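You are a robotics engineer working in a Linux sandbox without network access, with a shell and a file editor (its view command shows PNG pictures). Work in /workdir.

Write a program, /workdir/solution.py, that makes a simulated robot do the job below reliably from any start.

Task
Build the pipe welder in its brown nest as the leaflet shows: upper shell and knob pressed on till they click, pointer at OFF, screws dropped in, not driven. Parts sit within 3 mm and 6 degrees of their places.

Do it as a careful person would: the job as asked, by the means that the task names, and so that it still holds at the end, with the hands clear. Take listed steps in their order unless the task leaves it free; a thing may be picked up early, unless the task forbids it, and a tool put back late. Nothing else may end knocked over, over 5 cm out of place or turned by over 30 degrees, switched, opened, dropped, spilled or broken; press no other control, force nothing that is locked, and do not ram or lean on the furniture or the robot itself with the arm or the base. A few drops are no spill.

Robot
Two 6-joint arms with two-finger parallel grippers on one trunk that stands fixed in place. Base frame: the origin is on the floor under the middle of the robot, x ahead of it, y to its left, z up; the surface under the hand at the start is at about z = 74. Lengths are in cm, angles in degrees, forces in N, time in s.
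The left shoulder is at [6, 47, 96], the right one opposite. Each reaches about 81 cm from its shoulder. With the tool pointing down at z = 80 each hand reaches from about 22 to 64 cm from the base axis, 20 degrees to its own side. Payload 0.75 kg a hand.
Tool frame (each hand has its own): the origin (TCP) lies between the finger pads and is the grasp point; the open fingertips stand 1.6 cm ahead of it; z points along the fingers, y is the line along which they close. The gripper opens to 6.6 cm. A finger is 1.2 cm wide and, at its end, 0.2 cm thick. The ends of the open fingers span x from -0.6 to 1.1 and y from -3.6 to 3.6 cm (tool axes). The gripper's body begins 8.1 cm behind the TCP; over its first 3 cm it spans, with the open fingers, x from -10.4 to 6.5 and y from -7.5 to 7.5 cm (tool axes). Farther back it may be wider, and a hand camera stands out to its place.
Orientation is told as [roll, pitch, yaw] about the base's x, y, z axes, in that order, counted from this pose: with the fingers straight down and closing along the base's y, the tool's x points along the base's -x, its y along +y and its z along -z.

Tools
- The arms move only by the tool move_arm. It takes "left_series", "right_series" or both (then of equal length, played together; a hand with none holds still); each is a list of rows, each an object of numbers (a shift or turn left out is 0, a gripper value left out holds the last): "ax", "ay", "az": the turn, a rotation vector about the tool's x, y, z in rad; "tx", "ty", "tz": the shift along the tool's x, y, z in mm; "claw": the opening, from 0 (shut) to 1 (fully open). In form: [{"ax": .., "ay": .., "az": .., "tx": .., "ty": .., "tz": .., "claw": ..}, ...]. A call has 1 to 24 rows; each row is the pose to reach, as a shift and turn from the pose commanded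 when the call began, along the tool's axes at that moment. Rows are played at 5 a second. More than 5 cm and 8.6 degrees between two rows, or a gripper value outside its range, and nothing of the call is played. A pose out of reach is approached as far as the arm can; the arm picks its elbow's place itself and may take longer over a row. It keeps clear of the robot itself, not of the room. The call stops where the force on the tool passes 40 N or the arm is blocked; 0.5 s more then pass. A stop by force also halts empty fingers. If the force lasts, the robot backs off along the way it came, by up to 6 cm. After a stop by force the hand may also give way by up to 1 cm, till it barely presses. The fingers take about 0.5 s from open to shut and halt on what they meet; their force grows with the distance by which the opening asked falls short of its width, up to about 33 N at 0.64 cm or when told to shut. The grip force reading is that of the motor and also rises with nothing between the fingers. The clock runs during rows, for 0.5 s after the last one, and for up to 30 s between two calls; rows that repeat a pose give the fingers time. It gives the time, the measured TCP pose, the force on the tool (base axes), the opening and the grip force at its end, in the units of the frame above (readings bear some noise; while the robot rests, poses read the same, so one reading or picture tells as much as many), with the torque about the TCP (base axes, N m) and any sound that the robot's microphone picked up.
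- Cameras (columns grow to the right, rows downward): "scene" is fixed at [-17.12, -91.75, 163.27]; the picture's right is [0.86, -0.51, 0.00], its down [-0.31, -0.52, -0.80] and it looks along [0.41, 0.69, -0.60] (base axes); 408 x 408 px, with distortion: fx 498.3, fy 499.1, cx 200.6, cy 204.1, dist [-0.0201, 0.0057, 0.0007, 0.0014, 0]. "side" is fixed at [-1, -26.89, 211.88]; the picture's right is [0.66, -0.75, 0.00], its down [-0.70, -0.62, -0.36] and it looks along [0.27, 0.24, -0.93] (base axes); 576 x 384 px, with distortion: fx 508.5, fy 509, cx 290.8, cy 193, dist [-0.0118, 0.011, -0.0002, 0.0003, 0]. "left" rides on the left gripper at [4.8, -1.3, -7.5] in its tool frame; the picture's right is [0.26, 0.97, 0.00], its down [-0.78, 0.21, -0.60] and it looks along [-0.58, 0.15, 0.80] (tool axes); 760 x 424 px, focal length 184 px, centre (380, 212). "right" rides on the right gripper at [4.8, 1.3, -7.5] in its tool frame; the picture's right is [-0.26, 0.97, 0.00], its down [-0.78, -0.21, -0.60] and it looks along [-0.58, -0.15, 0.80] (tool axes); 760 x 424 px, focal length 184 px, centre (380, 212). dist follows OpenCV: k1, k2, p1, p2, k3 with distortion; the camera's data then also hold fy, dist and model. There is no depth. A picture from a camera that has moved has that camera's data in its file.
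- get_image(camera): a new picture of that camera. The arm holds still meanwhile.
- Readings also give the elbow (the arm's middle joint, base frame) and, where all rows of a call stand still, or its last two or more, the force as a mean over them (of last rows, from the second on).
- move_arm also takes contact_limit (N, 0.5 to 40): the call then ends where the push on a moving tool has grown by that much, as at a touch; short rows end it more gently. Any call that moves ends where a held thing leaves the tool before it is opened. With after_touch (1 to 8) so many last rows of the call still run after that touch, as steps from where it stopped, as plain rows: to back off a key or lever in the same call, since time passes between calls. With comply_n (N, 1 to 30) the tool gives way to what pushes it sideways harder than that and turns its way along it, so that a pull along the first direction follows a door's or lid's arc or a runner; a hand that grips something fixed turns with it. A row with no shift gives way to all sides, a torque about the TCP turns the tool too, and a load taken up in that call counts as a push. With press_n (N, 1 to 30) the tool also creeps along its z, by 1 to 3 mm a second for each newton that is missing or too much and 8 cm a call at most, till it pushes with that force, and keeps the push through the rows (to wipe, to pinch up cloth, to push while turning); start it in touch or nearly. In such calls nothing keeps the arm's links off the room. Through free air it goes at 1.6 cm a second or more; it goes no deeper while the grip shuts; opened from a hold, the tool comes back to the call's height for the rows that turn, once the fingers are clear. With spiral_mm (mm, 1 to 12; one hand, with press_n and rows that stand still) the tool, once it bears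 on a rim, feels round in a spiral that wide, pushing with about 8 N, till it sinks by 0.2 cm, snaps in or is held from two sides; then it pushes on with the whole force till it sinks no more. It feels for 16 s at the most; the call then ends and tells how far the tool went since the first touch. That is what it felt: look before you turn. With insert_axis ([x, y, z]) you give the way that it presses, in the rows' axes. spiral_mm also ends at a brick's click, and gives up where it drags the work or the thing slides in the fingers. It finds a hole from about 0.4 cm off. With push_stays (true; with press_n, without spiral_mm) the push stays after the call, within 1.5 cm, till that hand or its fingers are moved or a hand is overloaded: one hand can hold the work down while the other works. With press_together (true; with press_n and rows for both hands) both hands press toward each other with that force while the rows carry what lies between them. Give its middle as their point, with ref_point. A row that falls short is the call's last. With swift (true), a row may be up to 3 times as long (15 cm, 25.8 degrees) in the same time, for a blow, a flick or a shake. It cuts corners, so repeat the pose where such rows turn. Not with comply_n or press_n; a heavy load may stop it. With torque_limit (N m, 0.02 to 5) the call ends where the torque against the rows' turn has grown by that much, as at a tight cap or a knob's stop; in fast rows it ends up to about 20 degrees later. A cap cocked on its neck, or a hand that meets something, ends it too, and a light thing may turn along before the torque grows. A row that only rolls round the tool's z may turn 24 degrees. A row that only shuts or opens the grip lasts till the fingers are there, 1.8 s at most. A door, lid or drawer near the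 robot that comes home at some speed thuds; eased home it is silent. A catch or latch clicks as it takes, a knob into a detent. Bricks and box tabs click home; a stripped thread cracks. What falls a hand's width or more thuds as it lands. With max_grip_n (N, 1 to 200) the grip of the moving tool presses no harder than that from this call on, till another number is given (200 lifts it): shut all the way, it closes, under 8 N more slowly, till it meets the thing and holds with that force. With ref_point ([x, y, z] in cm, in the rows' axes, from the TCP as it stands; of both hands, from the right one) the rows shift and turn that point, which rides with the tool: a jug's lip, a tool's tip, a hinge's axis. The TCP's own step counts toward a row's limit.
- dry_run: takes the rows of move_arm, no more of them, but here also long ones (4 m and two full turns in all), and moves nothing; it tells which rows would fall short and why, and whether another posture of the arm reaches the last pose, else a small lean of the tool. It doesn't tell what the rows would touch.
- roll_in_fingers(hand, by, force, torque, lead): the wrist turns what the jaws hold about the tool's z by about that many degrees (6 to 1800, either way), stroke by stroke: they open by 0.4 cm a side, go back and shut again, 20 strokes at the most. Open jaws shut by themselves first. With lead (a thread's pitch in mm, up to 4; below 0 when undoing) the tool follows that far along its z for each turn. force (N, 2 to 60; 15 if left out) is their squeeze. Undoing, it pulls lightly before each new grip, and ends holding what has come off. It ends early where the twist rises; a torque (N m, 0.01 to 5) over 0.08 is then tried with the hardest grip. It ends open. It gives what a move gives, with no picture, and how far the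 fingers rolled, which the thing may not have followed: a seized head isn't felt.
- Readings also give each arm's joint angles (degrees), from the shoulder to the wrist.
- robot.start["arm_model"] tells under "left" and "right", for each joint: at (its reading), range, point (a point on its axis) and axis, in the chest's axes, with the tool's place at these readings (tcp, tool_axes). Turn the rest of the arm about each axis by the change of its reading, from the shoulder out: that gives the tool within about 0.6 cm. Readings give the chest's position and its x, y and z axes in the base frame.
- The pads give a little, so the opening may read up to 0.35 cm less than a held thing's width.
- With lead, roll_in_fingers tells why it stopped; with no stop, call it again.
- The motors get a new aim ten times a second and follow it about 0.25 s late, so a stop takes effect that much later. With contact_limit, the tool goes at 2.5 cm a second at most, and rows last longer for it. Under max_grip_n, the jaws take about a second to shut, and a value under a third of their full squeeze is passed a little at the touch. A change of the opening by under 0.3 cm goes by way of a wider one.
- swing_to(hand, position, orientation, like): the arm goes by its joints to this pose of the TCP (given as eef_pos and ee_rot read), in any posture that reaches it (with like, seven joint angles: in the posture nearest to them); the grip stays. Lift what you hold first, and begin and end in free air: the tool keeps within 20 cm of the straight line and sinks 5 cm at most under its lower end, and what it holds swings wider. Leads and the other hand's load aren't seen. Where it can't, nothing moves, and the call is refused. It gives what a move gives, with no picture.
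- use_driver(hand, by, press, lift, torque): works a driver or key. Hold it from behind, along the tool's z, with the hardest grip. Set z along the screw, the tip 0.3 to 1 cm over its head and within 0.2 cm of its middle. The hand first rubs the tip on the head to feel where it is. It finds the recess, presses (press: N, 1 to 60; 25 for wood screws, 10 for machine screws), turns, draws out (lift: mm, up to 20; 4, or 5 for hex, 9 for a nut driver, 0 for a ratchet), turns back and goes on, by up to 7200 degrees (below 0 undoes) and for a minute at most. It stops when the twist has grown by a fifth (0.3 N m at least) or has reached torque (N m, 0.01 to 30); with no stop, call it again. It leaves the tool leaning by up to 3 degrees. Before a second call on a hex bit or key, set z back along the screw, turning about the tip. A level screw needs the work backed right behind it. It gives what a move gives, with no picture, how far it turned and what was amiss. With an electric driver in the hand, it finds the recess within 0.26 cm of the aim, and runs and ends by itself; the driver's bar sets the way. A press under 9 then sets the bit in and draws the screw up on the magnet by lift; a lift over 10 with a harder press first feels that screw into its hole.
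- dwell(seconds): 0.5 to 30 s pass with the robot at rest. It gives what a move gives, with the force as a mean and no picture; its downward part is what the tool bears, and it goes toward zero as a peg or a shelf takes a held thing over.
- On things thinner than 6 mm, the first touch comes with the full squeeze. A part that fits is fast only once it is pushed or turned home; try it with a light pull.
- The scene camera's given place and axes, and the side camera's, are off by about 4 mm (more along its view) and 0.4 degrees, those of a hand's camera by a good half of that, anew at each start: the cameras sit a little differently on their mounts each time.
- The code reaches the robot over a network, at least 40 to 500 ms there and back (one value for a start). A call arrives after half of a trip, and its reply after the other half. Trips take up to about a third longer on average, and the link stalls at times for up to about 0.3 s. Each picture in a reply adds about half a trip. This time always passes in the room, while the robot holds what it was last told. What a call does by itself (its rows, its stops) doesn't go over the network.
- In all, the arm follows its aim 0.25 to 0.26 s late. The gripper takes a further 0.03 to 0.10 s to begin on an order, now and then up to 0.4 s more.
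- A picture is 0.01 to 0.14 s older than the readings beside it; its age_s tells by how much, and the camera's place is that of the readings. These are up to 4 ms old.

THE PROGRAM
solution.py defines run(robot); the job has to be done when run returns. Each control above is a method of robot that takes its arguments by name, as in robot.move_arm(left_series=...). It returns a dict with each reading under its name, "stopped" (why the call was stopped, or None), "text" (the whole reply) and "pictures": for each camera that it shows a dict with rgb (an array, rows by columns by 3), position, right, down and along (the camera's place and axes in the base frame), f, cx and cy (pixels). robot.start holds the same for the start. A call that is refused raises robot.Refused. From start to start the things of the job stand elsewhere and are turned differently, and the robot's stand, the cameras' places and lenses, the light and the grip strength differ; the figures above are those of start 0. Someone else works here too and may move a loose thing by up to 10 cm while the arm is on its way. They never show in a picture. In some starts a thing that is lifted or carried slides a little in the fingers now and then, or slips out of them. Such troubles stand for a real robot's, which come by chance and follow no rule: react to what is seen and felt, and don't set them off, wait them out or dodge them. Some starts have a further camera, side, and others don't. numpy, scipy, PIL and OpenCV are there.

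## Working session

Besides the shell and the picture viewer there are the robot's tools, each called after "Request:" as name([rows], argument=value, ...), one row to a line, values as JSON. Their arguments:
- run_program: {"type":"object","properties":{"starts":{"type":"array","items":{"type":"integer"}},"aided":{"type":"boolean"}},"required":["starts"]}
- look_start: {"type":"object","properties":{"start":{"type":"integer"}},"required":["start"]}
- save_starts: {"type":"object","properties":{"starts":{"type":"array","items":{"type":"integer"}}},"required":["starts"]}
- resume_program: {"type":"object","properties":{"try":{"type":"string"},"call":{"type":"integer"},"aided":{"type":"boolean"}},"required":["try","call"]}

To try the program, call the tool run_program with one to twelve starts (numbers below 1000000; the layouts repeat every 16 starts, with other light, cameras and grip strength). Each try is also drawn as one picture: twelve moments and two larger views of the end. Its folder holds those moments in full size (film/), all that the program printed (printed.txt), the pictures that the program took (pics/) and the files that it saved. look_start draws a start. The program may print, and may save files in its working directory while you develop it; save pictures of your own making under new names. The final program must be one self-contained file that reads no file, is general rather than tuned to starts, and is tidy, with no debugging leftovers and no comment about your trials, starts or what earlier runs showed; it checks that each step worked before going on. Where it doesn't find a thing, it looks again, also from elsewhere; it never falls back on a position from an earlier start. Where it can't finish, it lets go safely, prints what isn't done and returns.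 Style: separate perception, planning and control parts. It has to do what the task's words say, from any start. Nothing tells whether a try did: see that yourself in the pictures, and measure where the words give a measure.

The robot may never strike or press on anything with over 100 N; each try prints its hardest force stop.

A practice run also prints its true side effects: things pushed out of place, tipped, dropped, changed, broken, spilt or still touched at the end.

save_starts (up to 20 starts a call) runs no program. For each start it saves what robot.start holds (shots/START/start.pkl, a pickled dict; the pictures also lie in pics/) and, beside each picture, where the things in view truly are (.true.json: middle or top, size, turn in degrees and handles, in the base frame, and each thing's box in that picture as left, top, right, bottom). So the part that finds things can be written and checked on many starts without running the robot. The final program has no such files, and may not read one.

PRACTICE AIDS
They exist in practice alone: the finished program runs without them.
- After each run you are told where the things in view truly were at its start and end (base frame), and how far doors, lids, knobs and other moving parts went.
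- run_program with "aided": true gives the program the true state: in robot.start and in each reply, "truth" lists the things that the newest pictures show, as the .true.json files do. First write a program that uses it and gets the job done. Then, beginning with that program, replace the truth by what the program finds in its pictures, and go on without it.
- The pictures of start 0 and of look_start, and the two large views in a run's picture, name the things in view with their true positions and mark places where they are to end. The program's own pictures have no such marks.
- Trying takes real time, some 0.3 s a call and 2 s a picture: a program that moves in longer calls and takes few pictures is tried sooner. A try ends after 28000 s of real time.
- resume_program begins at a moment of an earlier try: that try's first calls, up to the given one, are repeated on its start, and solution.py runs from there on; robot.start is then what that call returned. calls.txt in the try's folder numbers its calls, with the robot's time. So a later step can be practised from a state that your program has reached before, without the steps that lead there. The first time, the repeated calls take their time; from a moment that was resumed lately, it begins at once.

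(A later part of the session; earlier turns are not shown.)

```bash
cd /workdir; cat src/h_plan.py; cat src/db_evidence.py
```

```text
# ======================================================================================
# Planning: grasps, and ways to bring a part to its seat
# ======================================================================================


def finger_points(gap):
    """Points on the fingers, in the tool's frame."""
    points = []
    for rise in np.r_[np.arange(0, 2.5, 0.2), np.arange(2.5, 7.1, 0.75)]:
        inner, outer = gap / 2 + 0.102 * rise, gap / 2 + 0.2 + 0.43 * min(rise, 5.6)
        xs = np.linspace(-0.13 - 0.365 * rise, 0.84 + (0.2 if rise < 5 else 0.3) * rise, 5 + int(rise))
        points += [(x, sign * y, TIP_Z - rise) for x in xs for y in (inner, outer) for sign in (-1, 1)]
    return np.array(points)


BODY_POINTS = np.array([(x, y, z) for z in (-8.1, -11.1, -15.0) for x, half in (
    (-10.4, 3.0), (-8.0, 3.0), (-5.5, 3.0), (-3.0, 7.5), (0.0, 7.5), (3.0, 7.5), (4.8, 3.5), (6.5, 3.5))
                        for y in np.linspace(-half, half, 7)])
BODY_GUARD = np.array([(9.1, 0, -9), (-6, 0, -9)] + [(x, side * y, -9) for side in (-1, 1)
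                                                     for x, y in ((0, 10.7), (7, 7.5), (-4.5, 7.5))])
STAND_EDGE = 15.2
BENCH_EDGE = -19.0
LEANS = (0, 8, -8, 16, -16, 24, -24, 32, -32, 40, -38, 46, -44, 52)
OPENING, LETTING_GO = 0.9, 0.36
DETOUR = 20.0


class Grasp:
    """A way to hold a part: hand is the tool's pose in the part's frame."""

    def __init__(self, cost, point, yaw, width, lean, back, spare):
        self.cost, self.point, self.width, self.lean, self.spare = cost, np.array(point, float), width, lean, spare
        self.hand = pose(point) @ turn("z", yaw - 90) @ DOWN @ turn("y", -lean) @ pose(-TIP - back * UP)

    def gap(self, twist=0.0):
        """The opening with which the fingers come down."""
        return min(self.width + OPENING + abs(twist) / 40, FULL_GAP)

    def twisted(self, place, twist):
        """The pose into which the closing fingers turn a part."""
        pivot = apply(place, self.point)
        return pose(pivot) @ turn("z", twist) @ pose(-pivot) @ place


def grasps_of(kind, upright=True):
    leans = LEANS if upright else LEANS + (90, -90, 70, -70, 110, -110, 136, -136, 128, -128, 142, -142)
    if kind.screw and upright:
        leans = [lean for lean in leans if lean >= 0]
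    return [Grasp(3 * rank + 12 * back + kind.big * max(0, abs(lean) - 20), point, yaw + flip, width, lean,
                  back - kind.depth, rank >= len(kind.grips))
            for rank, (point, yaw, width) in enumerate(kind.grips + kind.spare) for flip in (0, 180) for lean in leans
            for back in ((0,) if upright else (0, 0.2, 0.35))]


def tool_lean(tool):
    return 180 - lean_of(tool)


class Judge:
    """Rates poses of a hand among the things on the bench. Lower is better; None means impossible."""

    def __init__(self, relief):
        self.relief = relief
        self._fingers = {}

    def fingers_room(self, tool, gap, margin):
        gap = round(gap, 1)
        if gap not in self._fingers:
            self._fingers[gap] = finger_points(gap)
        return self.relief.room(apply(tool, self._fingers[gap]), margin)

    def widest(self, tool, width):
        """How wide there is room to open the fingers round a part."""
        spare = next((spare for spare in (1.2, 0.9, 0.7, 0.5) if self.fingers_room(tool, width + spare, 0.1) > 0), LETTING_GO)
        return min(width + spare, FULL_GAP)

    def reach(self, arm, tool, lift):
        chain = arm.chain
        if chain.stretch(tool) < -4:
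            return None
        for height in (lift, 0):
            joints = arm.calibration.joints(shifted(tool, height * UP))
            read = chain.forward(joints)
            if not chain.reaches(read, 0.7) or apply(read, BODY_GUARD)[:, 0].min() < STAND_EDGE:
                return None
        return (4 * max(0.0, 2.5 - chain.stretch(read)) + 1.5 * max(0.0, joints[1] - 65)
                + 0.2 * max(0.0, abs(joints[5]) - 140) + 0.5 * max(0.0, 30 - joints[4]))

    def hand(self, arm, tool, gap, lift, sink=0.0):
        """sink: how much higher than planned the hand may let go."""
        if tool[2, 2] > -0.56 or abs(tool[2, 1]) > 0.45:
            return None
        cost = self.reach(arm, tool, lift)
        if cost is None or self.relief.room(apply(tool, BODY_POINTS), 0.6) < 0.3:
            return None
        for margin, penalty in ((0.4, 0), (0.2, 4), (0.1, 10), (0.0, 25)):
            if self.fingers_room(tool, gap, margin) + sink > 0.02:
                return cost + penalty + 40 * abs(tool[2, 1])
        return None

    def best(self, arm, hand, places, gap, lift, lean_cost, sink=0.0):
        """The cost and the best of some poses of a part that look alike."""
        rated = []
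        for place in places:
            tool = place @ hand
            cost = self.hand(arm, tool, gap, lift, sink)
            if cost is not None:
                spun = abs(arm.chain.solve(tool)[5])
                rated.append((cost + lean_cost * tool_lean(tool) + 0.01 * spun, place))
        return min(rated, key=lambda item: item[0]) if rated else (None, None)

    def vantage(self, arm, point, distance, slope, spun, gap):
        """A free pose from which the camera has a point in view; slope tells how obliquely."""
        bearing = arm.chain.bearing(point)
        options = itertools.product(range(-20, 57, 4), range(-90, 91, 15), (0, 3, 6), (0, 2, 4, 6))
        for lean, swivel, farther, outward in sorted(options, key=lambda item: np.abs(item) @ (0.1, 0.05, 0.7, 0.7)):
            tool = turn("z", bearing) @ turn("y", -lean) @ turn("z", spun + swivel) @ DOWN
            aim = [4.8 - slope * (distance + farther), 0, distance + farther - 7.5]
            tool = shifted(tool, point + [outward, 0, 0] - apply(tool, aim))
            cost = self.reach(arm, tool, 0)
            if cost is not None and cost < 3 and self.relief.room(apply(tool, BODY_POINTS), 1.5) > 1.5 and \
                    self.fingers_room(tool, gap, 1.0) > 1:
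                return tool
        return None

    def pressing(self, arms, point):
        """The arm and the pose with which shut fingertips best press on a point, or None."""
        rated = []
        for arm, lean in itertools.product(arms, LEANS[:9]):
            hand = Grasp(0, (0, 0, 0.5 * abs(np.sin(np.radians(lean)))), 0, 0, lean, 0, False).hand
            cost, place = self.best(arm, hand, [flat_pose(*point, yaw) for yaw in range(0, 360, 20)], 0, 3.0, 0.5, 0.2)
            if cost is not None:
                rated.append((cost, arm, place @ hand))
        return min(rated, key=lambda item: item[0])[1:] if rated else None


class Move:
    """One pick and place: the arm, the grasp, and the part's pose before and after.

    twist: how far the closing fingers turn the part.
    """

    def __init__(self, cost, arm, grasp, start, twist, goal=None, to_seat=False):
        self.cost, self.arm, self.grasp, self.start, self.twist = cost, arm, grasp, start, twist
        self.goal, self.to_seat = goal, to_seat

    def ending(self, cost, goal, to_seat):
        return Move(self.cost + cost, self.arm, self.grasp, self.start, self.twist, goal, to_seat)


def cheapest(moves):
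    return min((move for move in moves if move is not None), key=lambda move: move.cost, default=None)


class Planner:
    """Finds the next move for a part: straight to its seat, or to a free spot from which that is easier."""

    def __init__(self, scene, arms, name):
        self.scene, self.arms, self.name, self.kind = scene, arms, name, KINDS[name]
        self.judge = Judge(scene.relief(without=[name]))
        self.place = scene.places[name]
        self.grasps = grasps_of(self.kind, lean_of(self.place) < 45)
        seats = [scene.seat(name) @ twist for twist in self.kind.alike()]
        self.endings = []
        for arm, grasp in itertools.product(arms, self.grasps):
            cost, goal = self.judge.best(arm, grasp.hand, seats, grasp.width + LETTING_GO, self.kind.entry + 1.5, 0.35,
                                         min(0.3, self.kind.entry / 2))
            if cost is not None and not grasp.spare:
                self.endings.append((cost, arm, grasp, goal))
        self.endings.sort(key=lambda item: item[0] + item[2].cost)

    def pick(self, arm, grasp, place, twists=(0,)):
        for twist in twists:
            starts = [place @ alike for alike in self.kind.alike(True)]
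            turned = [grasp.twisted(start, twist) for start in starts] if twist else starts
            cost, best = self.judge.best(arm, grasp.hand, turned, grasp.gap(twist), 3.0, 0.2)
            if cost is not None:
                start = next(start for start, other in zip(starts, turned) if other is best)
                return Move(cost + grasp.cost + abs(twist), arm, grasp, start, twist)
        return None

    def picks(self, place, count, twists=(0,)):
        moves = [self.pick(arm, grasp, place, twists) for arm, grasp in itertools.product(self.arms, self.grasps)]
        return sorted(filter(None, moves), key=lambda move: move.cost)[:count]

    def put(self, picks, spots):
        """The best move that sets the part down in one of some poses."""
        rated = [(pick, self.judge.best(pick.arm, pick.grasp.hand, spots, pick.grasp.gap(), 3.0, 0.2)) for pick in picks]
        return cheapest(pick.ending(cost + DETOUR, spot, False) for pick, (cost, spot) in rated if cost is not None)

    def direct(self, place):
        best = None
        for cost, arm, grasp, goal in self.endings:
            if best is not None and cost + grasp.cost >= best.cost:
                break
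            pick = self.pick(arm, grasp, place)
            best = cheapest([best, pick and pick.ending(cost, goal, True)])
        return best

    def free_spots(self, side, near):
        """Poses of the part on one of its sides, on level ground with room round them, nearest to a point first."""
        kind, relief = self.kind, self.judge.relief
        side = shifted(side, -apply(side, kind.middle) * [1, 1, 0] - apply(side, kind.skin)[:, 2].min() * UP)
        body = np.unique(np.round(apply(side, kind.skin) * [2, 2, 0]) / 2, axis=0)
        base = body * (0.6 if kind.big else 2.0)
        grid = np.array(list(itertools.product(np.arange(-36, 39, 2.0), np.arange(-15, 12, 2.0), [0.0])))
        grid[:, 2] = relief.height(apply(self.scene.station, grid), 0.0)[0]
        for x, y, level in grid[np.argsort(np.linalg.norm(apply(self.scene.station, grid) - near, axis=1))]:
            for yaw in range(0, 360, 30) if level < 1.1 else ():
                spot = flat_pose(x, y, level, yaw)
                points, spot = apply(spot, body), self.scene.station @ spot
                if points[:, 1].min() > BENCH_EDGE + 1 and points[:, 0].max() < 40 and \
                        relief.room(apply(spot, body), 0.8 if kind.big else 1.8) > -0.1 and \
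                        relief.height(apply(spot, base), 0.0)[0].min() > level - 0.1:
                    yield spot @ side

    def detour(self, to_beat, twists=(0,)):
        """The best move to an upright pose from which the part can go to its seat."""
        picks = self.picks(self.place, None, twists)
        picks = [pick for pick in picks if abs(pick.grasp.lean) < 56][:14]
        if not picks or not self.endings:
            return None
        best, floor = None, DETOUR + picks[0].cost + self.endings[0][0]
        for count, spot in enumerate(self.free_spots(pose(), self.place[:3, 3]) if floor < to_beat else ()):
            way = 0.05 * length(spot[:3, 3] - self.place[:3, 3]) + 0.01 * count
            if floor + way + 2 >= to_beat:
                break
            move = self.put(picks, [spot])
            onward = self.direct(spot) if move is not None and move.cost + way < to_beat else None
            if onward is not None and move.cost + onward.cost + way < to_beat:
                best, to_beat = move, move.cost + onward.cost + way
        return best

    def turn_round(self):
        """A move that lays a fallen part so that it can then be stood up."""
        picks = self.picks(self.place, 30)
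        sides = [side for side, _ in self.kind.sides() if 45 < lean_of(side) < 135]
        if lean_of(self.place) < 135:
            sides = [min(sides, key=lambda side: length(side[2, :3] - self.place[2, :3]))]
        if self.kind.turns == ROUND:
            sides = [side @ alike for side in sides for alike in self.kind.alike()[::2]]
        standing = [grasp for grasp in self.grasps if 36 < abs(grasp.lean) < 56]
        for side in sides if picks else ():
            handy = picks[0].arm.chain.shoulder * [1, 0.6, 0] + [32, 0, BENCH_Z]
            for spot in itertools.islice(self.free_spots(side, handy), 240):
                move = self.put(picks, [spot])
                if move is not None:
                    onward = filter(None, (self.pick(move.arm, grasp, spot) for grasp in standing))
                    upright = [shifted(turn("z", yaw), apply(spot, self.kind.middle) * [1, 1, 0]
                                       + apply(spot, self.kind.skin)[:, 2].min() * UP) for yaw in range(0, 360, 30)]
                    if self.put(list(onward), upright):
                        return move
        return None

    def put_back(self, move, held):
        """A move that stands a held part on the bench, with the hand turned as it was meant to be if need be."""
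        for hand in (inverse(held), move.grasp.hand):
            for spot in itertools.islice(self.free_spots(pose(), self.place[:3, 3]), 600):
                if self.judge.hand(move.arm, spot @ hand, move.grasp.gap(), 3.0) is not None:
                    return Move(0, move.arm, move.grasp, self.place, 0, spot @ hand @ held)
        return Move(0, move.arm, move.grasp, self.place, 0, move.start @ move.grasp.hand @ held)

    def next_move(self):
        if lean_of(self.place) > 45:
            return self.detour(np.inf) or self.turn_round()
        direct = self.direct(self.place)
        return self.detour(np.inf if direct is None else direct.cost) or direct or self.detour(np.inf, (14, -14, 28, -28))


def mismatch(rgb, colour, dimmest, brightest, palest, tolerance):
    """How badly pixels fit a colour, from 0 to 1, when that may show dimmer, brighter or paler."""
    colour = np.asarray(colour, np.float32)
    level, own_level = rgb.mean(-1), colour.mean(-1) + 1e-3
    tint, own_tint = rgb - level[..., None], colour - own_level[..., None]
    strength = np.einsum("...k,...k->...", own_tint, own_tint) + 1e-3
    light = np.clip(level / own_level, dimmest, brightest)
    share = np.clip(np.einsum("...k,...k->...", tint, own_tint) / strength, palest * light, 1.15 * light)
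    tint = tint - share[..., None] * own_tint
    spread = 4 + tolerance * (0.1 * level + light * np.sqrt(strength))
    misses = np.einsum("...k,...k->...", tint, tint) / spread ** 2 + ((level - light * own_level) / (4 + 0.04 * level)) ** 2
    return np.minimum(misses / 9, 1)


class Evidence:
    """A view with its light evened out, and how little each of its pixels looks like the bare ground."""

    def __init__(self, view, ground):
        self.view = view
        expected, walls = ground.picture(view)
        known, self.valid = expected.any(2), view.hidden == 0
        expected = np.where(known[..., None], cv2.GaussianBlur(expected, (0, 0), 0.7), np.float32(BENCH))
        rgb = cv2.GaussianBlur(view.rgb.astype(np.float32), (0, 0), 0.6)
        sample = (known & self.valid)[::4, ::4]
        if sample.any():
            rgb /= np.median((rgb / (expected + 1))[::4, ::4][sample], axis=0) + 0.01
        ratio = rgb[::4, ::4].mean(2) / (expected[::4, ::4].mean(2) + 1)
        weight = sample * (1 - mismatch(rgb[::4, ::4], expected[::4, ::4], 0.5, 1.4, 0.6, 0.1)) + np.float32(0.02)
        light = cv2.GaussianBlur(weight * np.where(weight > 0.1, ratio, 1), (0, 0), 5) / cv2.GaussianBlur(weight, (0, 0), 5)
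        rgb /= cv2.resize(light, rgb.shape[1::-1])[..., None]
        dimmest = 0.8 - 0.55 * cv2.dilate(walls.astype(np.uint8), np.ones((7, 7), np.uint8)).astype(np.float32)
        surprise = np.min([mismatch(rgb, np.roll(expected, shift, (0, 1)), dimmest, 1.05, 0.72, 0.1)
                           for shift in ((0, 0), (1, 1), (1, -1), (-1, 1), (-1, -1))], 0)
        self.rgb, self.surprise = rgb.astype(np.float16), np.where(known, surprise, 0.6).astype(np.float16)

    def hide(self, solid, margin):
        self.valid &= self.view.mask(solid, margin) == 0

    def gain(self, where, colour):
        """How much better than the ground a part's colour explains some pixels, from -1 to 1."""
        rgb = self.rgb[where].astype(np.float32)
        misses = mismatch(rgb, colour, 0.6, 1.25 + 30 / np.mean(colour), 0.45, 0.17)
        return (self.surprise[where] - PART_HANDICAP - (1 - PART_HANDICAP) * misses) * self.valid[where]

    def worth(self, points):
        """The pixels of some points, and how well the view shows them."""
        view = self.view
        pixels, sight = view.project(points), view.eye - points
        columns, rows = np.moveaxis(np.clip(np.rint(pixels), 0, view.size - 1).astype(int), -1, 0)
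        distance = np.linalg.norm(sight, axis=-1)
        shown = view.usable(pixels) & self.valid[rows, columns] & (view.local(points)[..., 2] > 2)
        return (rows, columns), shown * (sight[..., 2].clip(0) / distance * 20 / distance) ** 2


PART_HANDICAP = 0.12


class Patch:
    """The piece of a view round a point, against which poses of parts are scored by their colours."""

    def __init__(self, evidence, point, radius):
        self.evidence, self.view = evidence, evidence.view
        depth = self.view.local(point)[2]
        self.pixel_area = depth ** 3 / length(point - self.view.eye) / self.view.focal.prod()
        corners = self.view.project(point + radius * np.array(list(itertools.product((-1, 1), (-1, 1), (-0.4, 0.6)))))
        self.low, self.high = (np.clip(edge, 0, self.view.size).astype(int) for edge in (corners.min(0), corners.max(0)))
        self._gains = {}

    def gains(self, colour):
        if colour not in self._gains:
            window = np.s_[self.low[1]:self.high[1], self.low[0]:self.high[0]]
            self._gains[colour] = np.pad(self.evidence.gain(window, colour), 1)
        return self._gains[colour]

    def scores(self, solid, shifts, others=None, samples=500):
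        """For each shift of a solid, the area that it explains better than the ground; and its area in view."""
        view = self.view
        corners = view.project(solid.corners())
        low, high = np.maximum(corners.min(0), self.low), np.minimum(corners.max(0), self.high)
        if (high <= low).any():
            return np.zeros(len(shifts)), 0.0
        stride = max(0.7, np.sqrt((high - low).prod() / samples))
        pixels = np.stack(np.meshgrid(*[np.arange(a + stride / 2, b, stride) for a, b in zip(low, high)]), -1).reshape(-1, 2)
        faces, _ = cast(solid if others is None else solid + others, view.eye, view.rays(pixels))
        own = (faces >= 0) & (faces < len(solid.faces))
        pixels, faces = pixels[own], faces[own]
        centre = solid.corners().mean(0)
        moves = view.project(centre + shifts) - view.project(centre) - self.low + 1
        colours = solid.colours[faces] * np.where(solid.normals[faces, 2:] > 0.5, 1.0, 0.6)
        totals = np.zeros(len(shifts))
        for colour in set(map(tuple, colours)):
            gains = self.gains(colour)
            cells = np.clip(np.rint(pixels[(colours == colour).all(1), None] + moves), 0, np.array(gains.shape[::-1]) - 1)
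            totals += gains[cells[..., 1].astype(int), cells[..., 0].astype(int)].sum(0)
        area = stride ** 2 * self.pixel_area
        return totals * area, view.usable(pixels).sum() * area


def grid_of_shifts(reach, step):
    steps = np.arange(-round(reach / step), round(reach / step) + 1) * step
    return np.array([(x, y, 0) for x in steps for y in steps])


class Finding:
    """A pose of a part. quality is the share of its area that its colours explain; score weighs in its edges."""

    def __init__(self, name, fit, explained, area, likelihood):
        self.name, self.fit, self.place, self.area = name, fit, fit.place, area
        self.quality = explained / max(area, 0.1)
        self.score = likelihood * (max(explained, 0) + 0.15 * area) * fit.support
        self.plausible = self.score > max(0.13 * area, 0.15 * KINDS[name].footprint)


class Spot:
    """A point on the bench where something lies, with the views that show it best."""

    def __init__(self, point, evidences, ground, backdrop, radius, count=3):
        self.point, self.ground, self.backdrop = point, ground, backdrop
        ring = point + np.r_[[(0, 0, 0)], np.c_[circle(0, 0, 0.45 * radius, 6), np.ones(6)]]
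        worths = [(evidence.worth(ring)[1], evidence) for evidence in evidences]
        worths = sorted([(worth.mean() * (worth > 0).mean() ** 2, evidence) for worth, evidence in worths],
                        key=lambda item: -item[0])
        self.patches = [Patch(evidence, point, 1.6 * radius) for worth, evidence in worths[:count]
                        if worth > 0.12 * worths[0][0]]

    def best_shift(self, kind, place, shifts, samples=500):
        totals, areas = zip(*[patch.scores(kind.shape.moved(place), shifts, None, samples) for patch in self.patches])
        totals = np.mean(totals, 0)
        return float(totals.max()), shifted(place, shifts[totals.argmax()]), float(np.mean(areas))

    def rest(self, kind, rotation, point, bias=(0, 0, 0)):
        return settle(kind, shifted(rotation, point - apply(rotation, kind.middle)), self.ground, np.asarray(bias))

    def identify(self, name):
        """The pose of a part that explains the spot best."""
        kind = KINDS[name]
        wide, fine = (grid_of_shifts(4.0, 0.5), grid_of_shifts(0.6, 0.2)) if kind.big else (
            grid_of_shifts(1.2, 0.2), grid_of_shifts(0.3, 0.1))
        rough = []
        for number, (side, turns) in enumerate(kind.sides()):
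            for yaw in np.arange(0, 360 / turns, 12 if kind.big else 20):
                rotation = turn("z", yaw) @ side
                flat = shifted(rotation, self.point - apply(rotation, kind.middle))
                flat = shifted(flat, (self.point[2] - SPOT_HEIGHT - apply(flat, kind.skin)[:, 2].min()) * UP)
                score, place, _ = self.best_shift(kind, flat, wide, 300)
                rough.append((score * likelihood_of(side), number, rotation, apply(place, kind.middle)))
        rough.sort(key=lambda item: -item[0])
        kept = [item for rank, item in enumerate(rough) if item[0] > 0.6 * rough[0][0] and
                sum(other[1] == item[1] for other in rough[:rank]) < (2 if item[1] else 6)][:12] or rough[:1]
        findings = []
        for _, number, rotation, point in kept:
            starts = []
            for bias in np.r_[[(0, 0, 0)], np.c_[circle(0, 0, 0.25 * kind.radius, 4), np.zeros(4)]]:
                place = self.rest(kind, rotation, point, bias)
                if all(angle_between(place, other) > 4 for other in starts):
                    starts.append(place)
            place = max((self.best_shift(kind, start, fine) for start in starts), key=lambda item: item[0])[1]
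            findings.append(self.refine(name, place, angle_between(place, rotation) > 1.5, likelihood_of(rotation)))
        return max(findings, key=lambda finding: finding.score)

    def refine(self, name, place, tipped, likelihood=1.0):
        kind = KINDS[name]
        loose = (4 if kind.big else 8) if tipped else 0.7
        prior = carried(belief([0.4, 0.4, 0.15 if tipped else 0.04], [loose, loose, 10]),
                        place[:3, 3] - apply(place, kind.middle))
        fit = Fit([patch.view for patch in self.patches], kind.shape, place, prior, self.backdrop,
                  (10, 6, 3, 2) if kind.big else (4, 3, 2), 5.0 if kind.big else 2.5)
        score, _, area = self.best_shift(kind, fit.place, np.zeros((1, 3)), 1500)
        return Finding(name, fit, score, area, likelihood)


SPOT_HEIGHT = 0.6


def likelihood_of(side):
    """Parts mostly stand upright, and seldom on their heads."""
    return float(np.interp(lean_of(side), (0, 90, 180), (1.0, 0.88, 0.7)))


class Stock:
    """Finds the loose parts in some views."""

    CELL = 0.25

    def __init__(self, scene, views, names):
        fixed = [(BENCH_TOP + STATION).moved(scene.station)] + scene.solids(without=names)
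        self.scene, self.ground = scene, Relief(scene.station, fixed)
        self.backdrop = join([BENCH_TOP.moved(scene.station), PLATES.moved(scene.station)])
        self.evidences = [Evidence(view, self.ground) for view in views]
        self.hide((LEAFLET + block(-21.5, 21.5, 4, 20, 0, 0.3, WHITE)).moved(scene.leaflet), 5)
        x, y = np.meshgrid(np.arange(-58, 48, self.CELL), np.arange(-21, 38, self.CELL))
        self.points = apply(scene.station, np.stack([x, y, 0 * x], -1))
        below = self.ground.height(self.points.reshape(-1, 3), 0.0)[0].reshape(x.shape)
        self.points[..., 2] += cv2.morphologyEx(below, cv2.MORPH_OPEN, np.ones((11, 11), np.uint8)) + SPOT_HEIGHT

    def hide(self, solid, margin=3):
        for evidence in self.evidences:
            evidence.hide(solid, margin)

    def chart(self, colours):
        """For each point of the bench, how clearly the views show one of some colours there."""
        total, weight = np.zeros(self.points.shape[:2]), 0.05
        for evidence in self.evidences:
            (rows, columns), worth = evidence.worth(self.points)
            odd = (evidence.surprise[rows, columns] > 0.15) & (worth > 0)
            where = rows[odd], columns[odd]
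            total[odd] += worth[odd] * np.max([evidence.gain(where, shade * np.array(colour)).clip(0)
                                               for colour in colours for shade in (1.0, 0.6)], 0)
            weight = weight + worth
        return total / weight

    def peaks(self, name, count, near=None, reach=0.0):
        """The points at which a part's colours show best."""
        kind = KINDS[name]
        chart = cv2.GaussianBlur(self.chart(kind.colours), (0, 0), 0.28 * kind.radius / self.CELL)
        if near is not None:
            chart[np.linalg.norm(self.points - near, axis=2) > reach] = 0
        found = []
        while len(found) < count and chart.max() > (0.02 if not found else max(0.02, 0.12 * found[0][0])):
            point = self.points[np.unravel_index(chart.argmax(), chart.shape)]
            found.append((chart.max(), point))
            chart[np.linalg.norm(self.points - point, axis=2) < 1.1 * kind.radius] = 0
        return found

    def spot(self, point, radius):
        return Spot(point, self.evidences, self.ground, self.backdrop, radius)

    def assign(self, names, near=None, reach=0.0, expected=None):
        """The findings that share out the spots among some parts so as to explain the most. One may be expected."""
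        points, findings = [], {}
        for row, name in enumerate(names):
            radius = KINDS[name].radius
            for _, point in self.peaks(name, 2 if KINDS[name].big else 4, near, reach):
                finding = self.spot(point, radius).identify(name)
                middle = apply(finding.place, KINDS[name].middle)
                column = next((k for k, other in enumerate(points) if length((other - middle)[:2]) < 0.8 * radius), len(points))
                points[column:column + 1] = points[column:column + 1] or [middle]
                if finding.plausible and finding.score > getattr(findings.get((row, column)), "score", 0):
                    findings[row, column] = finding
        scores = np.zeros((len(names), len(points)))
        for cell, finding in findings.items():
            scores[cell] = finding.score * (1.3 if finding.name == expected else 1.0)
        return {names[row]: findings[row, column] for row, column in zip(*linear_sum_assignment(-scores))
                if (row, column) in findings}

    def take(self, names, near=None, reach=0.0):
        """Finds some parts, the big ones first."""
        found = self.assign([name for name in names if KINDS[name].big], near, reach)
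        for finding in found.values():
            self.hide(KINDS[finding.name].shape.moved(finding.place))
        return {**found, **self.assign([name for name in names if not KINDS[name].big], near, reach)}
```

```bash
cd /workdir; cat src/b_shapes.py src/dc_screw.py
```

```text
# ======================================================================================
# Shapes: the fingers, the work station and the parts
# ======================================================================================

BLACK, DARK, WHITE, GREY = (35, 35, 37), (46, 46, 47), (245, 244, 240), (185, 186, 184)
BROWN, BENCH, STEEL = (142, 99, 79), (140, 160, 144), (195, 195, 195)
YELLOW, RED, GREEN = (248, 208, 35), (185, 65, 66), (65, 155, 90)
ORANGE, BLUE, BRASS = (230, 148, 70), (82, 122, 195), (192, 165, 92)

TIP_Z = 1.6
TIP_X = 0.35
FINGER_SIDE = np.array([
    (-0.13, 1.585, 0.2), (-2.66, -5.35, 2.3), (-2.6, -7.05, 2.73), (1.87, -7.05, 2.73), (1.92, -5.92, 2.69),
    (2.384, -5.675, 2.69), (2.663, -5.291, 2.69), (2.73, -4.82, 2.69), (2.567, -4.374, 2.69), (2.15, -3.93, 2.6),
    (1.86, -3.53, 2.48), (0.84, 1.605, 0.2)])


def fingers(gap):
    """Both fingers in the tool's frame. They taper, so that their tips stand closest together."""
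    side, outer = FINGER_SIDE[:, :2], gap / 2 + FINGER_SIDE[:, 2]
    inner = gap / 2 + 0.102 * (TIP_Z - side[:, 1])
    pair = loft([(side, -outer), (side, -inner)], BLACK) + loft([(side, inner), (side, outer)], BLACK)
    return pair.moved(turn("x", 90))


BENCH_Z = 74.0
NEST = (-17.5, 17.5, -7.5, 7.5, 1.0)
RACK = (-10.5, 10.5, 11.7, 15.32, 0.4)
TRAY = (21.0, 40.0, 0.5, 17.52, 0.6)
REST = (-40.0, -21.0, 0.5, 7.52, 0.6)
PINS = [(3.41, 5.97), (9.81, 4.95), (11.01, 0.51), (5.98, -3.2), (0.76, -3.2), (3.5, -5.92)]


def plate(bounds, colour, screw_colour):
    x0, x1, y0, y1, top = bounds
    edge = rectangle(x0, x1, y0, y1)
    layers = [(0.14, 0), (0.042, 0.042), (0, 0.14), (0, top - 0.14), (0.042, top - 0.042), (0.14, top)]
    heads = [decal(circle(x, y, 0.4, 10), top + 0.05, screw_colour)
             for x in (x0 + 0.8, x1 - 0.8) for y in (y0 + 0.8, y1 - 0.8)]
    return join([loft([(inset(edge, depth), z) for depth, z in layers], colour)] + heads)


def station_shape():
    """The fixed plates. Their frame lies on the bench under the nest: x along it, y toward the rack."""
    pin = lathe([(0.4, 1.0), (0.4, 1.78), (0.23, 2.11)], GREY, 10)
    holder = lathe([(0.6, 0.6), (0.6, 1.5)], (205, 205, 202), 12)
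    return join([plate(NEST, BROWN, STEEL), plate(RACK, BROWN, STEEL), plate(REST, BROWN, STEEL),
                 plate(TRAY, (217, 220, 218), (130, 130, 130)),
                 decal(rectangle(-4.52, -0.98, 0.79, 4.83), 1.07, WHITE),
                 block(-12.5, -10.5, 1.61, 4.0, 1.0, 2.05, WHITE), block(-36.7, -34.7, 2.8, 5.2, 0.6, 1.63, WHITE),
                 block(-8.25, 8.25, 12.82, 14.23, 0.4, 1.68, BROWN),
                 block(34.75, 35.25, 12.44, 15.96, 0.6, 1.36, (170, 170, 170))]
                + [pin.at(x, y) for x, y in PINS] + [holder.at(x, 3.5) for x in (23.6, 28.2)])


STATION = station_shape()
PLATES = join([block(*bounds[:4], 0, bounds[4], colour) for bounds, colour in (
    (NEST, BROWN), (RACK, BROWN), (REST, BROWN), (TRAY, (217, 220, 218)))])
BENCH_TOP = join([decal(rectangle(x0, x1, -19.8, 50), -0.01, colour) for x0, x1, colour in (
    (-70, 43, BENCH), (43, 43.8, (60, 50, 40)), (43.8, 50, (179, 159, 124)))])
LEAFLET_SLOPE = 63.5
LEAFLET = block(-21, 21, 0, 29.7, -0.3, 0, WHITE).moved(turn("x", LEAFLET_SLOPE))
LEAFLET_ROOM = join([block(-21.7, 21.7, 0.48 * z - 0.7, 20, z, z + 1, WHITE) for z in range(28)])

SHELL_EDGE = np.array([(-7.04, 5.55), (-7.04, -4.62), (-6.64, -5.39), (-2.78, -5.51), (-2.65, -0.56), (-2.1, 0.45),
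                       (-1.24, 0.98), (6.29, 0.97), (6.94, 1.25), (6.97, 3.66), (5.82, 4.42), (-1.8, 4.55),
                       (-2.64, 5.47)])
NOTCHES = {0: (1, 4.11, 1.51), 8: (1, 1.69, 3.28), 10: (0, 4.15, 2.56)}
SCREW_HOLES = [(-4.735, 4.935), (-5.17, 0.16), (-6.26, -4.875), (-3.362, -4.995), (5.24, 3.445)]
FLOOR = 0.3


def shell_wall(layers, notch_z):
    """A shell's wall through (inset, height) layers; its notches reach from the rim to notch_z."""
    points, notched = [], []
    for number, (start, end) in enumerate(zip(SHELL_EDGE, np.roll(SHELL_EDGE, -1, 0))):
        points.append(start)
        notched.append([False])
        if number in NOTCHES:
            axis, *marks = NOTCHES[number]
            points += [start + (end - start) * (mark - start[axis]) / (end[axis] - start[axis]) for mark in marks]
            notched += [[False, True], [True, False]]
    repeats, cut = [len(marks) for marks in notched], np.concatenate(notched)
    return loft([(np.repeat(inset(np.array(points), depth), repeats, 0), np.where(cut & rim, notch_z, z))
                 for depth, z, rim in layers], YELLOW, caps=False)


def lower_shell_shape():
    top, hole = 1.89, (70, 45, 15)
    wall = shell_wall([(0.83, 0, False), (0.25, 0.25, False), (0, 0.83, False), (0, top, True), (0.24, top, True),
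                       (0.24, 0.83, False), (0.42, 0.42, False), (0.83, FLOOR, False)], 1.2)
    boss = lathe([(0.365, FLOOR), (0.365, 1.86)], YELLOW, 12) + decal(circle(0, 0, 0.085, 6), 1.86, hole)
    sockets = [join([lathe([(0.485, FLOOR), (0.485, 0.79)], YELLOW), decal(circle(0, 0, 0.485), 0.79, colour),
                     decal(circle(0, 0, 0.3, 12), 0.794, YELLOW), decal(circle(0, 0, 0.24, 12), 0.798, hole)]
                    ).at(-3.92, y) for y, colour in ((2.15, RED), (3.48, GREEN))]
    pockets = [fence(rectangle(*box), inset(rectangle(*box), 0.14), FLOOR, z, YELLOW) for box, z in (
        ((-6.13, -3.78, -3.95, -0.6), 1.09), ((-1.62, 0.34, 1.42, 3.98), 1.0), ((0.62, 1.78, 1.62, 3.78), 1.0))]
    ribs = [block(2.46, 4.24, 3.34, 3.64, FLOOR, 1.2, YELLOW), block(5.84, 6.14, 1.6, 3.39, FLOOR, 1.2, YELLOW)]
    post = prism(np.array([(-0.395, -1.84), (0.395, -1.84), (0.395, -1.1), (0.14, -1.1), (0.14, -1.63),
                           (-0.14, -1.63), (-0.14, -1.1), (-0.395, -1.1)]), FLOOR, 1.49, YELLOW)
    posts = [post.moved(flat_pose(-5.98, 2.81, 0, yaw)) for yaw in (0, 180)]
    return join([wall, decal(inset(SHELL_EDGE, 0.83), FLOOR - 0.004, YELLOW)] + sockets + pockets + ribs + posts
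                + [boss.at(x, y) for x, y in SCREW_HOLES])


def upper_shell_shape():
    top, radius, hole = 1.91, 0.79, (60, 35, 12)
    rounding = [(inset(SHELL_EDGE, radius * (1 - np.cos(angle))), top - radius * (1 - np.sin(angle)))
                for angle in np.radians([0, 30, 60, 90])]
    return join([shell_wall([(0, 0, True), (0, top - radius, False)], 0.62), loft(rounding, YELLOW, caps=False),
                 decal(inset(SHELL_EDGE, radius), top - 0.004, YELLOW),
                 decal(rectangle(-0.72, 3.86, 1.05, 2.63), top + 0.01, (95, 93, 90)),
                 decal(circle(-4.955, -2.78, 0.37, 12), top, hole)]
                + [decal(circle(*SCREW_HOLES[number], 0.185, 10), top, hole) for number in (1, 4)]
                + [lathe([(0.362, 1.2), (0.362, top + 0.01)], YELLOW, 12).at(*SCREW_HOLES[number])
                   for number in (0, 2, 3)])


def heater_shape():
    half = [(1.6, 2.59), (-3.22, 2.59), (-8.0, 1.29), (-8.49, 0.69)]
    flange = prism(rectangle(-3.48, -0.05, -2.68, 2.68, 0.44), 6.48, 7.53, DARK).moved(turn("y", 90))
    return join([prism(np.array(half + [(x, -y) for x, y in half[::-1]]), 1.0, 2.56, STEEL), flange,
                 block(1.6, 6.48, -2.69, 2.69, 0, 3.48, (115, 142, 162)),
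                 block(7.17, 7.84, -1.59, 1.59, 3.36, 3.51, STEEL),
                 block(7.53, 8.28, -1.2, 1.2, 1.1, 2.6, DARK), block(8.28, 8.53, -1.66, 1.66, 0.6, 2.99, DARK)]
                + [decal(circle(x, 0, 0.453, 12), 2.56, (65, 68, 67)) for x in (-7.31, -4.11, -0.72)]
                + [decal(rectangle(x - 0.076, x + 0.076, -1.48, 1.48), 3.48, (65, 85, 100)) for x in (4.1, 5.1, 6.1)])


def thermostat_shape():
    return join([block(-0.99, 0.99, -1.48, 1.48, 0, 0.26, STEEL), block(-0.95, 0.95, -1.43, 0.25, 0.26, 1.45, STEEL),
                 lathe([(0.3, 1.45), (0.3, 4.03), (0.2, 4.2)], BRASS, 12).at(0, -0.49),
                 lathe([(0.51, 0.26), (0.51, 1.39)], WHITE, 12).at(0, 0.915)]
                + [block(-0.92, 0.92, 0.66, 1.17, z - 0.04, z, (195, 140, 102)) for z in (0.68, 1.08)])


def necked_shape(back):
    """The body, neck and flange that the rocker switch and the mains inlet share."""
    return join([block(0, 0.85, -0.94, 0.94, 0, 1.29, DARK), block(0.85, 1.25, -0.757, 0.757, 0, 1.29, DARK),
                 block(1.25, 1.48, -1.036, 1.036, 0, 1.5, DARK)]).at(back)


def inlet_shape():
    rings = [decal(circle(-0.7, y, radius, 12), 0.75 + 0.004 * layer, colour).moved(turn("y", 90))
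             for y in (-0.404, 0.404)
             for layer, (radius, colour) in enumerate([(0.358, (130, 130, 130)), (0.248, DARK), (0.117, BRASS)])]
    return join([necked_shape(-0.73)] + rings)


def capacitor_shape():
    end = decal(rectangle(-0.2, 0.2, -0.61, 0.61), 0.98, (62, 92, 162))
    return join([block(-0.38, 0.38, -0.88, 0.88, -0.98, 0.98, BLUE), end, end.moved(turn("x", 180))]).at(0, 0, 0.98)


def indicator_shape(colour):
    return lathe([(0.12, 0), (0.21, 0.17), (0.21, 0.55), (0.333, 0.55), (0.333, 0.73), (0.21, 0.73), (0.21, 2.72),
                  (0.12, 2.89)], colour, 12)


SHAPES = {
    "lower shell": lower_shell_shape(),
    "red indicator": indicator_shape(RED),
    "green indicator": indicator_shape(GREEN),
    "lamp keeper": join([block(-0.6, 0.6, -1.3, 1.3, 0, 1.19, DARK, 0.21)]
                        + [decal(circle(0, y, 0.267, 12), 1.19, (18, 18, 18)) for y in (-0.67, 0.67)]),
    "mica shield": block(-0.094, 0.094, -1.58, 1.58, 0, 2.79, (198, 182, 140)),
    "dial thermostat": thermostat_shape(),
    "shaft bush": fence(circle(0, 0, 0.7, 20), circle(0, 0, 0.335, 20), 0, 1.19, ORANGE),
    "terminal block": join([block(-0.786, 0.786, -1.09, 1.09, 0, 1.98, WHITE)]
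                           + [decal(circle(x, y, 0.234, 10), 1.98, BRASS) for x in (-0.4, 0.4) for y in (-0.55, 0.55)]),
    "blue capacitor": capacitor_shape(),
    "rocker switch": necked_shape(-0.9) + block(0.58, 0.92, -0.74, 0.74, 0.27, 1.21, RED),
    "mains inlet": inlet_shape(),
    "heater unit": heater_shape(),
    "upper shell": upper_shell_shape(),
    "pointer knob": join([lathe([(1.3, 0), (1.3, 0.86), (1.22, 1.0)], DARK, 24),
                          block(-1.125, 1.125, -0.282, 0.282, 1.0, 1.6, DARK),
                          decal(rectangle(0.22, 1.1, -0.108, 0.108), 1.6, WHITE)]),
    "screw": lathe([(0.15, 0), (0.15, 2.5), (0.275, 2.5), (0.275, 2.62), (0.17, 2.72)], STEEL, 10),
}


class Kind:
    """What the leaflet says of a part, and how it can be held.

    seat: its place in the lower shell's frame. entry: the height over the seat at which it begins to go in.
    turns: how many turns about its axis look alike. grips: the fingertips' middle, the direction in which
    they close (a yaw) and the width between them. spare: grips that serve only to set it down elsewhere.
    depth: how far the fingertips reach past a grip's point. flips: whether both its ends are alike.
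    home: its stand in the station's frame, if it has one. nose: the point that has to find the way in.
    slant: how far a part without a chamfer is tipped, so that one edge goes in first.
    drop: how far over its seat it may be let go. buttons: the points at which it is pressed till it clicks.
    """

    def __init__(self, shape, seat, entry, turns, grips, spare=(), home=None, nose=(0, 0, 0), slant=0.0, drop=0.0,
                 buttons=(), depth=0.0, flips=False):
        self.shape, self.seat, self.entry, self.turns = SHAPES[shape], flat_pose(*seat), entry, turns
        self.grips, self.spare, self.slant, self.drop, self.buttons = grips, list(spare), slant, drop, buttons
        self.depth, self.flips = depth, flips
        self.home, self.nose = None if home is None else flat_pose(*home), np.array(nose, float)
        self.low, self.high = self.shape.corners().min(0), self.shape.corners().max(0)
        self.middle = (self.low + self.high) / 2
        self.radius = length(self.high - self.low) / 2
        self.footprint = 0.6 * np.sort(self.high - self.low)[1:].prod()
        self.big, self.screw, self.stem = self.radius > 4, shape == "screw", shape.endswith("indicator")
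        self.skin = self.shape.skin(0.5 if self.big else 0.2)
        self.colours = self.shape.main_colours()

    def alike(self, flipped=False):
        """The turns after which the part looks the same; if flipped, also those that swap its ends."""
        turns = [turn("z", 360 * k / self.turns) for k in range(self.turns)]
        flip = pose(self.middle) @ turn("x", 180) @ pose(-self.middle)
        return turns + [flip @ other for other in turns if flipped and self.flips]

    def distance(self, place, other):
        """How far apart two poses of the part are at its farthest corner."""
        corners = np.array(list(itertools.product(*zip(self.low, self.high))))
        return min(np.linalg.norm(apply(place @ alike, corners) - apply(other, corners), axis=1).max()
                   for alike in self.alike(True))

    def sides(self):
        """The ways in which the part can lie, upright first, each with how many turns then look alike."""
        if self.big:
            return [(pose(), 1)]
        yaws = {1: (0, 90, 180, 270), 2: (0, 90)}.get(self.turns, (0,))
        return ([(pose(), self.turns)] + [(turn("x", 90) @ turn("z", yaw), 1) for yaw in yaws]
                + [(turn("x", 180), self.turns)] * (not self.flips))


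ROUND = 24
SHELL_IN_NEST = flat_pose(8.245, 0.0, 1.04)
STEM_GRIP = [((0, 0, 1.95), 0, 0.42)]
KINDS = {
    "lower shell": Kind("lower shell", (0, 0, 0), 0.9, 1,
                        [((-0.2, 2.74, 1.0), 90, 3.55), ((-4.86, -1.6, 1.0), 0, 4.37)]),
    "red indicator": Kind("red indicator", (-3.92, 2.15, 0), 0.79, ROUND, STEM_GRIP, home=(28.2, 3.5, 0.8), drop=0.2),
    "green indicator": Kind("green indicator", (-3.92, 3.48, 0), 0.79, ROUND, STEM_GRIP, home=(23.6, 3.5, 0.8), drop=0.2),
    "lamp keeper": Kind("lamp keeper", (-3.92, 2.815, 0.83), 2.0, 2, [((0, 0, 0.45), 0, 1.2)],
                        [((0, 0, 0.5), 90, 2.6)], drop=0.4),
    "mica shield": Kind("mica shield", (-5.98, 2.81, FLOOR), 1.12, 2, [((0, 0, 1.9), 0, 0.19)],
                        [((0, 0, 1.6), 90, 3.16)], home=(34.95, 14.2, 0.6), slant=2.5, drop=0.1, flips=True),
    "dial thermostat": Kind("dial thermostat", (-4.955, -2.275, FLOOR), 0.76, 1, [((0, -0.5, 0.95), 0, 1.9)],
                            [((0, -0.49, 2.6), yaw, 0.6) for yaw in range(0, 180, 30)], slant=2.5),
    "shaft bush": Kind("shaft bush", (-4.955, -2.765, 1.8), 2.65, ROUND, [((0, 0, 0.45), 0, 1.4)], drop=1.2,
                       flips=True),
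    "terminal block": Kind("terminal block", (-0.64, 2.7, FLOOR), 0.65, 2,
                           [((0, 0, 1.05), 0, 1.58), ((0, 0, 1.5), 90, 2.18)], slant=3),
    "blue capacitor": Kind("blue capacitor", (1.2, 2.7, FLOOR), 0.67, 2,
                           [((0, 0, 1.3), 90, 1.76), ((0, 0, 1.45), 0, 0.76)], slant=4, flips=True),
    "rocker switch": Kind("rocker switch", (3.42, 4.22, 1.2, 90), 0.66, 1,
                          [((-0.45, 0, 0.8), 90, 1.88), ((-0.15, 0, 0.8), 0, 1.82)]),
    "mains inlet": Kind("mains inlet", (6.5, 2.485, 1.2), 0.66, 1,
                        [((0.01, 0, 0.6), 0, 1.48), ((-0.3, 0, 0.8), 90, 1.88)]),
    "heater unit": Kind("heater unit", (-15.0, 2.81, 0.03), 1.26, 1, [((2.6, 0, 1.7), 90, 5.38)], nose=(8.4, 0, 0.6)),
    "upper shell": Kind("upper shell", (0, 0, 1.89), 0.8, 1,
                        [((-0.3, 2.74, 0.45), 90, 3.55), ((-4.86, -1.6, 0.45), 0, 4.37)], nose=(-2.5, 0.5, 0), drop=0.15,
                        buttons=[(-3.3, 1.8, 1.91), (0.5, 3.2, 1.91), (-4.9, -1.0, 1.91), (-5.2, 3.0, 1.91)]),
    "pointer knob": Kind("pointer knob", (-4.955, -2.775, 3.85), 0.65, 1, [((0, 0, 1.1), 90, 0.56)]
                         + [((0, 0, 0.35), yaw, 2.6) for yaw in (0, 45, 90, 135)], buttons=[(0, 0, 1.6)]),
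}
KINDS.update({"screw %d" % (number + 1): Kind("screw", hole + (1.86,), 1.95, ROUND, [((0, 0, 2.56), 0, 0.55)],
                                              home=(3.5 * (number - 2), 13.52, 0.4), drop=0.5, depth=0.55)
              for number, hole in enumerate(SCREW_HOLES)})


class RodSight:
    """A thin held part in some pictures. The fingers hide most of its edges, so it is found by its two ends,
    which stay put in the pictures while the ground moves.

    head and end tell how far its upper and lower ends lie from where they are expected, across the picture
    and up along the part. place is its expected pose in the last view.
    """

    STEP = 0.025
    HEAD = PIVOT = np.array([0.0, 0.0, 2.56])

    def __init__(self, views, place):
        self.views, self.place = views, place
        ray = unit(apply(place, self.HEAD / 2) - views[-1].eye)
        across = unit(np.cross(place[:3, 2], ray))
        self.axes = np.array([across, np.cross(ray, across)])
        self.slant = float(place[:3, 2] @ self.axes[1])
        self.head, self.end = np.zeros((2, 2))
        self.head_noise = self.end_noise = 1.0

    def _colours(self, point, offsets):
        pixels = self.views[-1].project(apply(self.place, point) + offsets @ self.axes)
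        return np.array([view.colours(pixels) for view in self.views])

    def pose(self, doubt, closing):
        """The part's likeliest pose, if its tip may have swung by so much since it was last measured."""
        pivot = apply(self.place, self.PIVOT)
        information = belief(0.06, np.degrees(doubt / self.PIVOT[2])) + np.outer(*[np.r_[closing, 0, 0, 0] / 0.02] * 2)
        pull = np.zeros(6)
        for point, offset, noise in ((self.HEAD, self.head, self.head_noise), (np.zeros(3), self.end, self.end_noise)):
            rows = np.c_[self.axes, np.cross(apply(self.place, point) - pivot, self.axes)] / noise
            information, pull = information + rows.T @ rows, pull + rows.T @ offset / noise
        return nudged(self.place @ pose(self.PIVOT), np.linalg.solve(information, pull)) @ pose(-self.PIVOT)


class ScrewSight(RodSight):
    """A held screw. It mirrors what is round it, so only its shape tells. sunk: how much of it a hole hides."""

    def __init__(self, views, place, sunk=0.0):
        super().__init__(views, place)
        self.head, contrast = self._find_head()
        self.head_noise = 0.012 / np.clip(contrast, 0.01, 0.3)
        self.end, contrast = self._find_end(sunk)
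        self.end_noise = 0.004 / np.clip(contrast, 0.01, 0.12)

    def _find_head(self):
        """The head shows as a dark oval, with light above it and on both sides of the shank."""
        size = np.array([0.29, 0.29 * np.sqrt(1 - self.slant ** 2) + 0.11 * self.slant])
        rim = np.array([about_z(np.radians(angle))[:2, 0] * size for angle in (70, 90, 110, 230, 310)])
        rises = np.arange(-0.3, 0.31, self.STEP)
        shifts = np.c_[0 * rises, rises][:, None]
        inside, outside = (np.log(self._colours(self.HEAD, shifts + rim + grow * unit(rim)).mean(3) + 25)
                           for grow in (-0.07, 0.07))
        scores = np.clip(outside - inside, -0.6, 0.6).mean((0, 2)) - 2 * rises ** 2
        return shifts[scores.argmax(), 0], float(scores.max())

    def _find_end(self, sunk):
        """The shank shows as a band that is unlike what lies to either side of it."""
        span = (self.HEAD[2] - sunk) * self.slant + self.head[1]
        rises, sides = np.arange(max(span - 0.6, 0.1), -1.0, -self.STEP), np.arange(-0.7, 0.71, self.STEP)
        middles = np.stack(np.broadcast_arrays(sides[:, None] * (1 - rises / max(span, 0.7)), rises), -1)
        left, *inner, right = (self._colours(sunk * UP, middles + [side, 0]) for side in (-0.23, -0.09, 0, 0.09, 0.23))
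        between = right - left
        shares = np.clip(np.sum((inner - left) * between, -1) / (np.sum(between ** 2, -1) + 1), 0, 1)
        unlike = np.linalg.norm(inner - left - shares[..., None] * between, axis=-1)
        band = np.sqrt(unlike / (np.linalg.norm(left + right, axis=-1) / 2 + 40)).mean(0).min(0)
        level = np.maximum(0.16, 0.62 * np.percentile(band[:, rises > 0], 40, axis=1).max())
        sums = np.cumsum(np.tanh(2.5 * (band / level - 1)) + 0.3 * (band / level - 1), 1) * self.STEP
        scores = sums - 0.4 * (rises - self.head[1]) ** 2 - 0.2 * sides[:, None] ** 2
        side, end = np.unravel_index(scores.argmax(), scores.shape)
        return middles[side, end], float(band[side, max(end - 12, 0):end + 1].mean() - band[side, end:end + 12].mean())


class StemSight(RodSight):
    """A held indicator. Its ends are where its hue stops."""

    HEAD, PIVOT = np.array([0.0, 0.0, 2.8]), np.array([0.0, 0.0, 1.95])

    def __init__(self, views, place, kind):
        super().__init__(views, place)
        extent = (apply(place, kind.shape.corners()) - apply(place, self.PIVOT)) @ self.axes[1]
        rises = np.arange(extent.min() - 1.0, extent.max() + 0.6, self.STEP)
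        offsets = np.stack(np.broadcast_arrays(np.array([-0.12, 0, 0.12])[:, None], rises), -1)
        colours, channel = self._colours(self.PIVOT, offsets), int(np.argmax(kind.colours[0]))
        rest = np.delete(colours, channel, -1).max(-1) * (1.25 if channel == 0 else 1.0)
        hue = (colours[..., channel] - rest) / (colours.sum(-1) + 40)
        hue = hue.max(1).min(0)
        own = np.median(hue[np.abs(rises) < 0.2])
        if own > 0.06:
            votes = np.clip(hue / own - 0.55, -0.25, 0.25) * self.STEP
            sums = np.cumsum(votes)
            head = rises[(sums - 0.1 * (rises - extent.max()) ** 2).argmax()] - extent.max() + 0.04
            end = rises[(sums + 0.05 * (rises - extent.min()) ** 2).argmin()] - extent.min() - 0.13
            if abs(end) > 0.2:
                self.head, self.end, self.head_noise, self.end_noise = np.array([0, head]), np.array([0, end]), 0.15, 0.08
```

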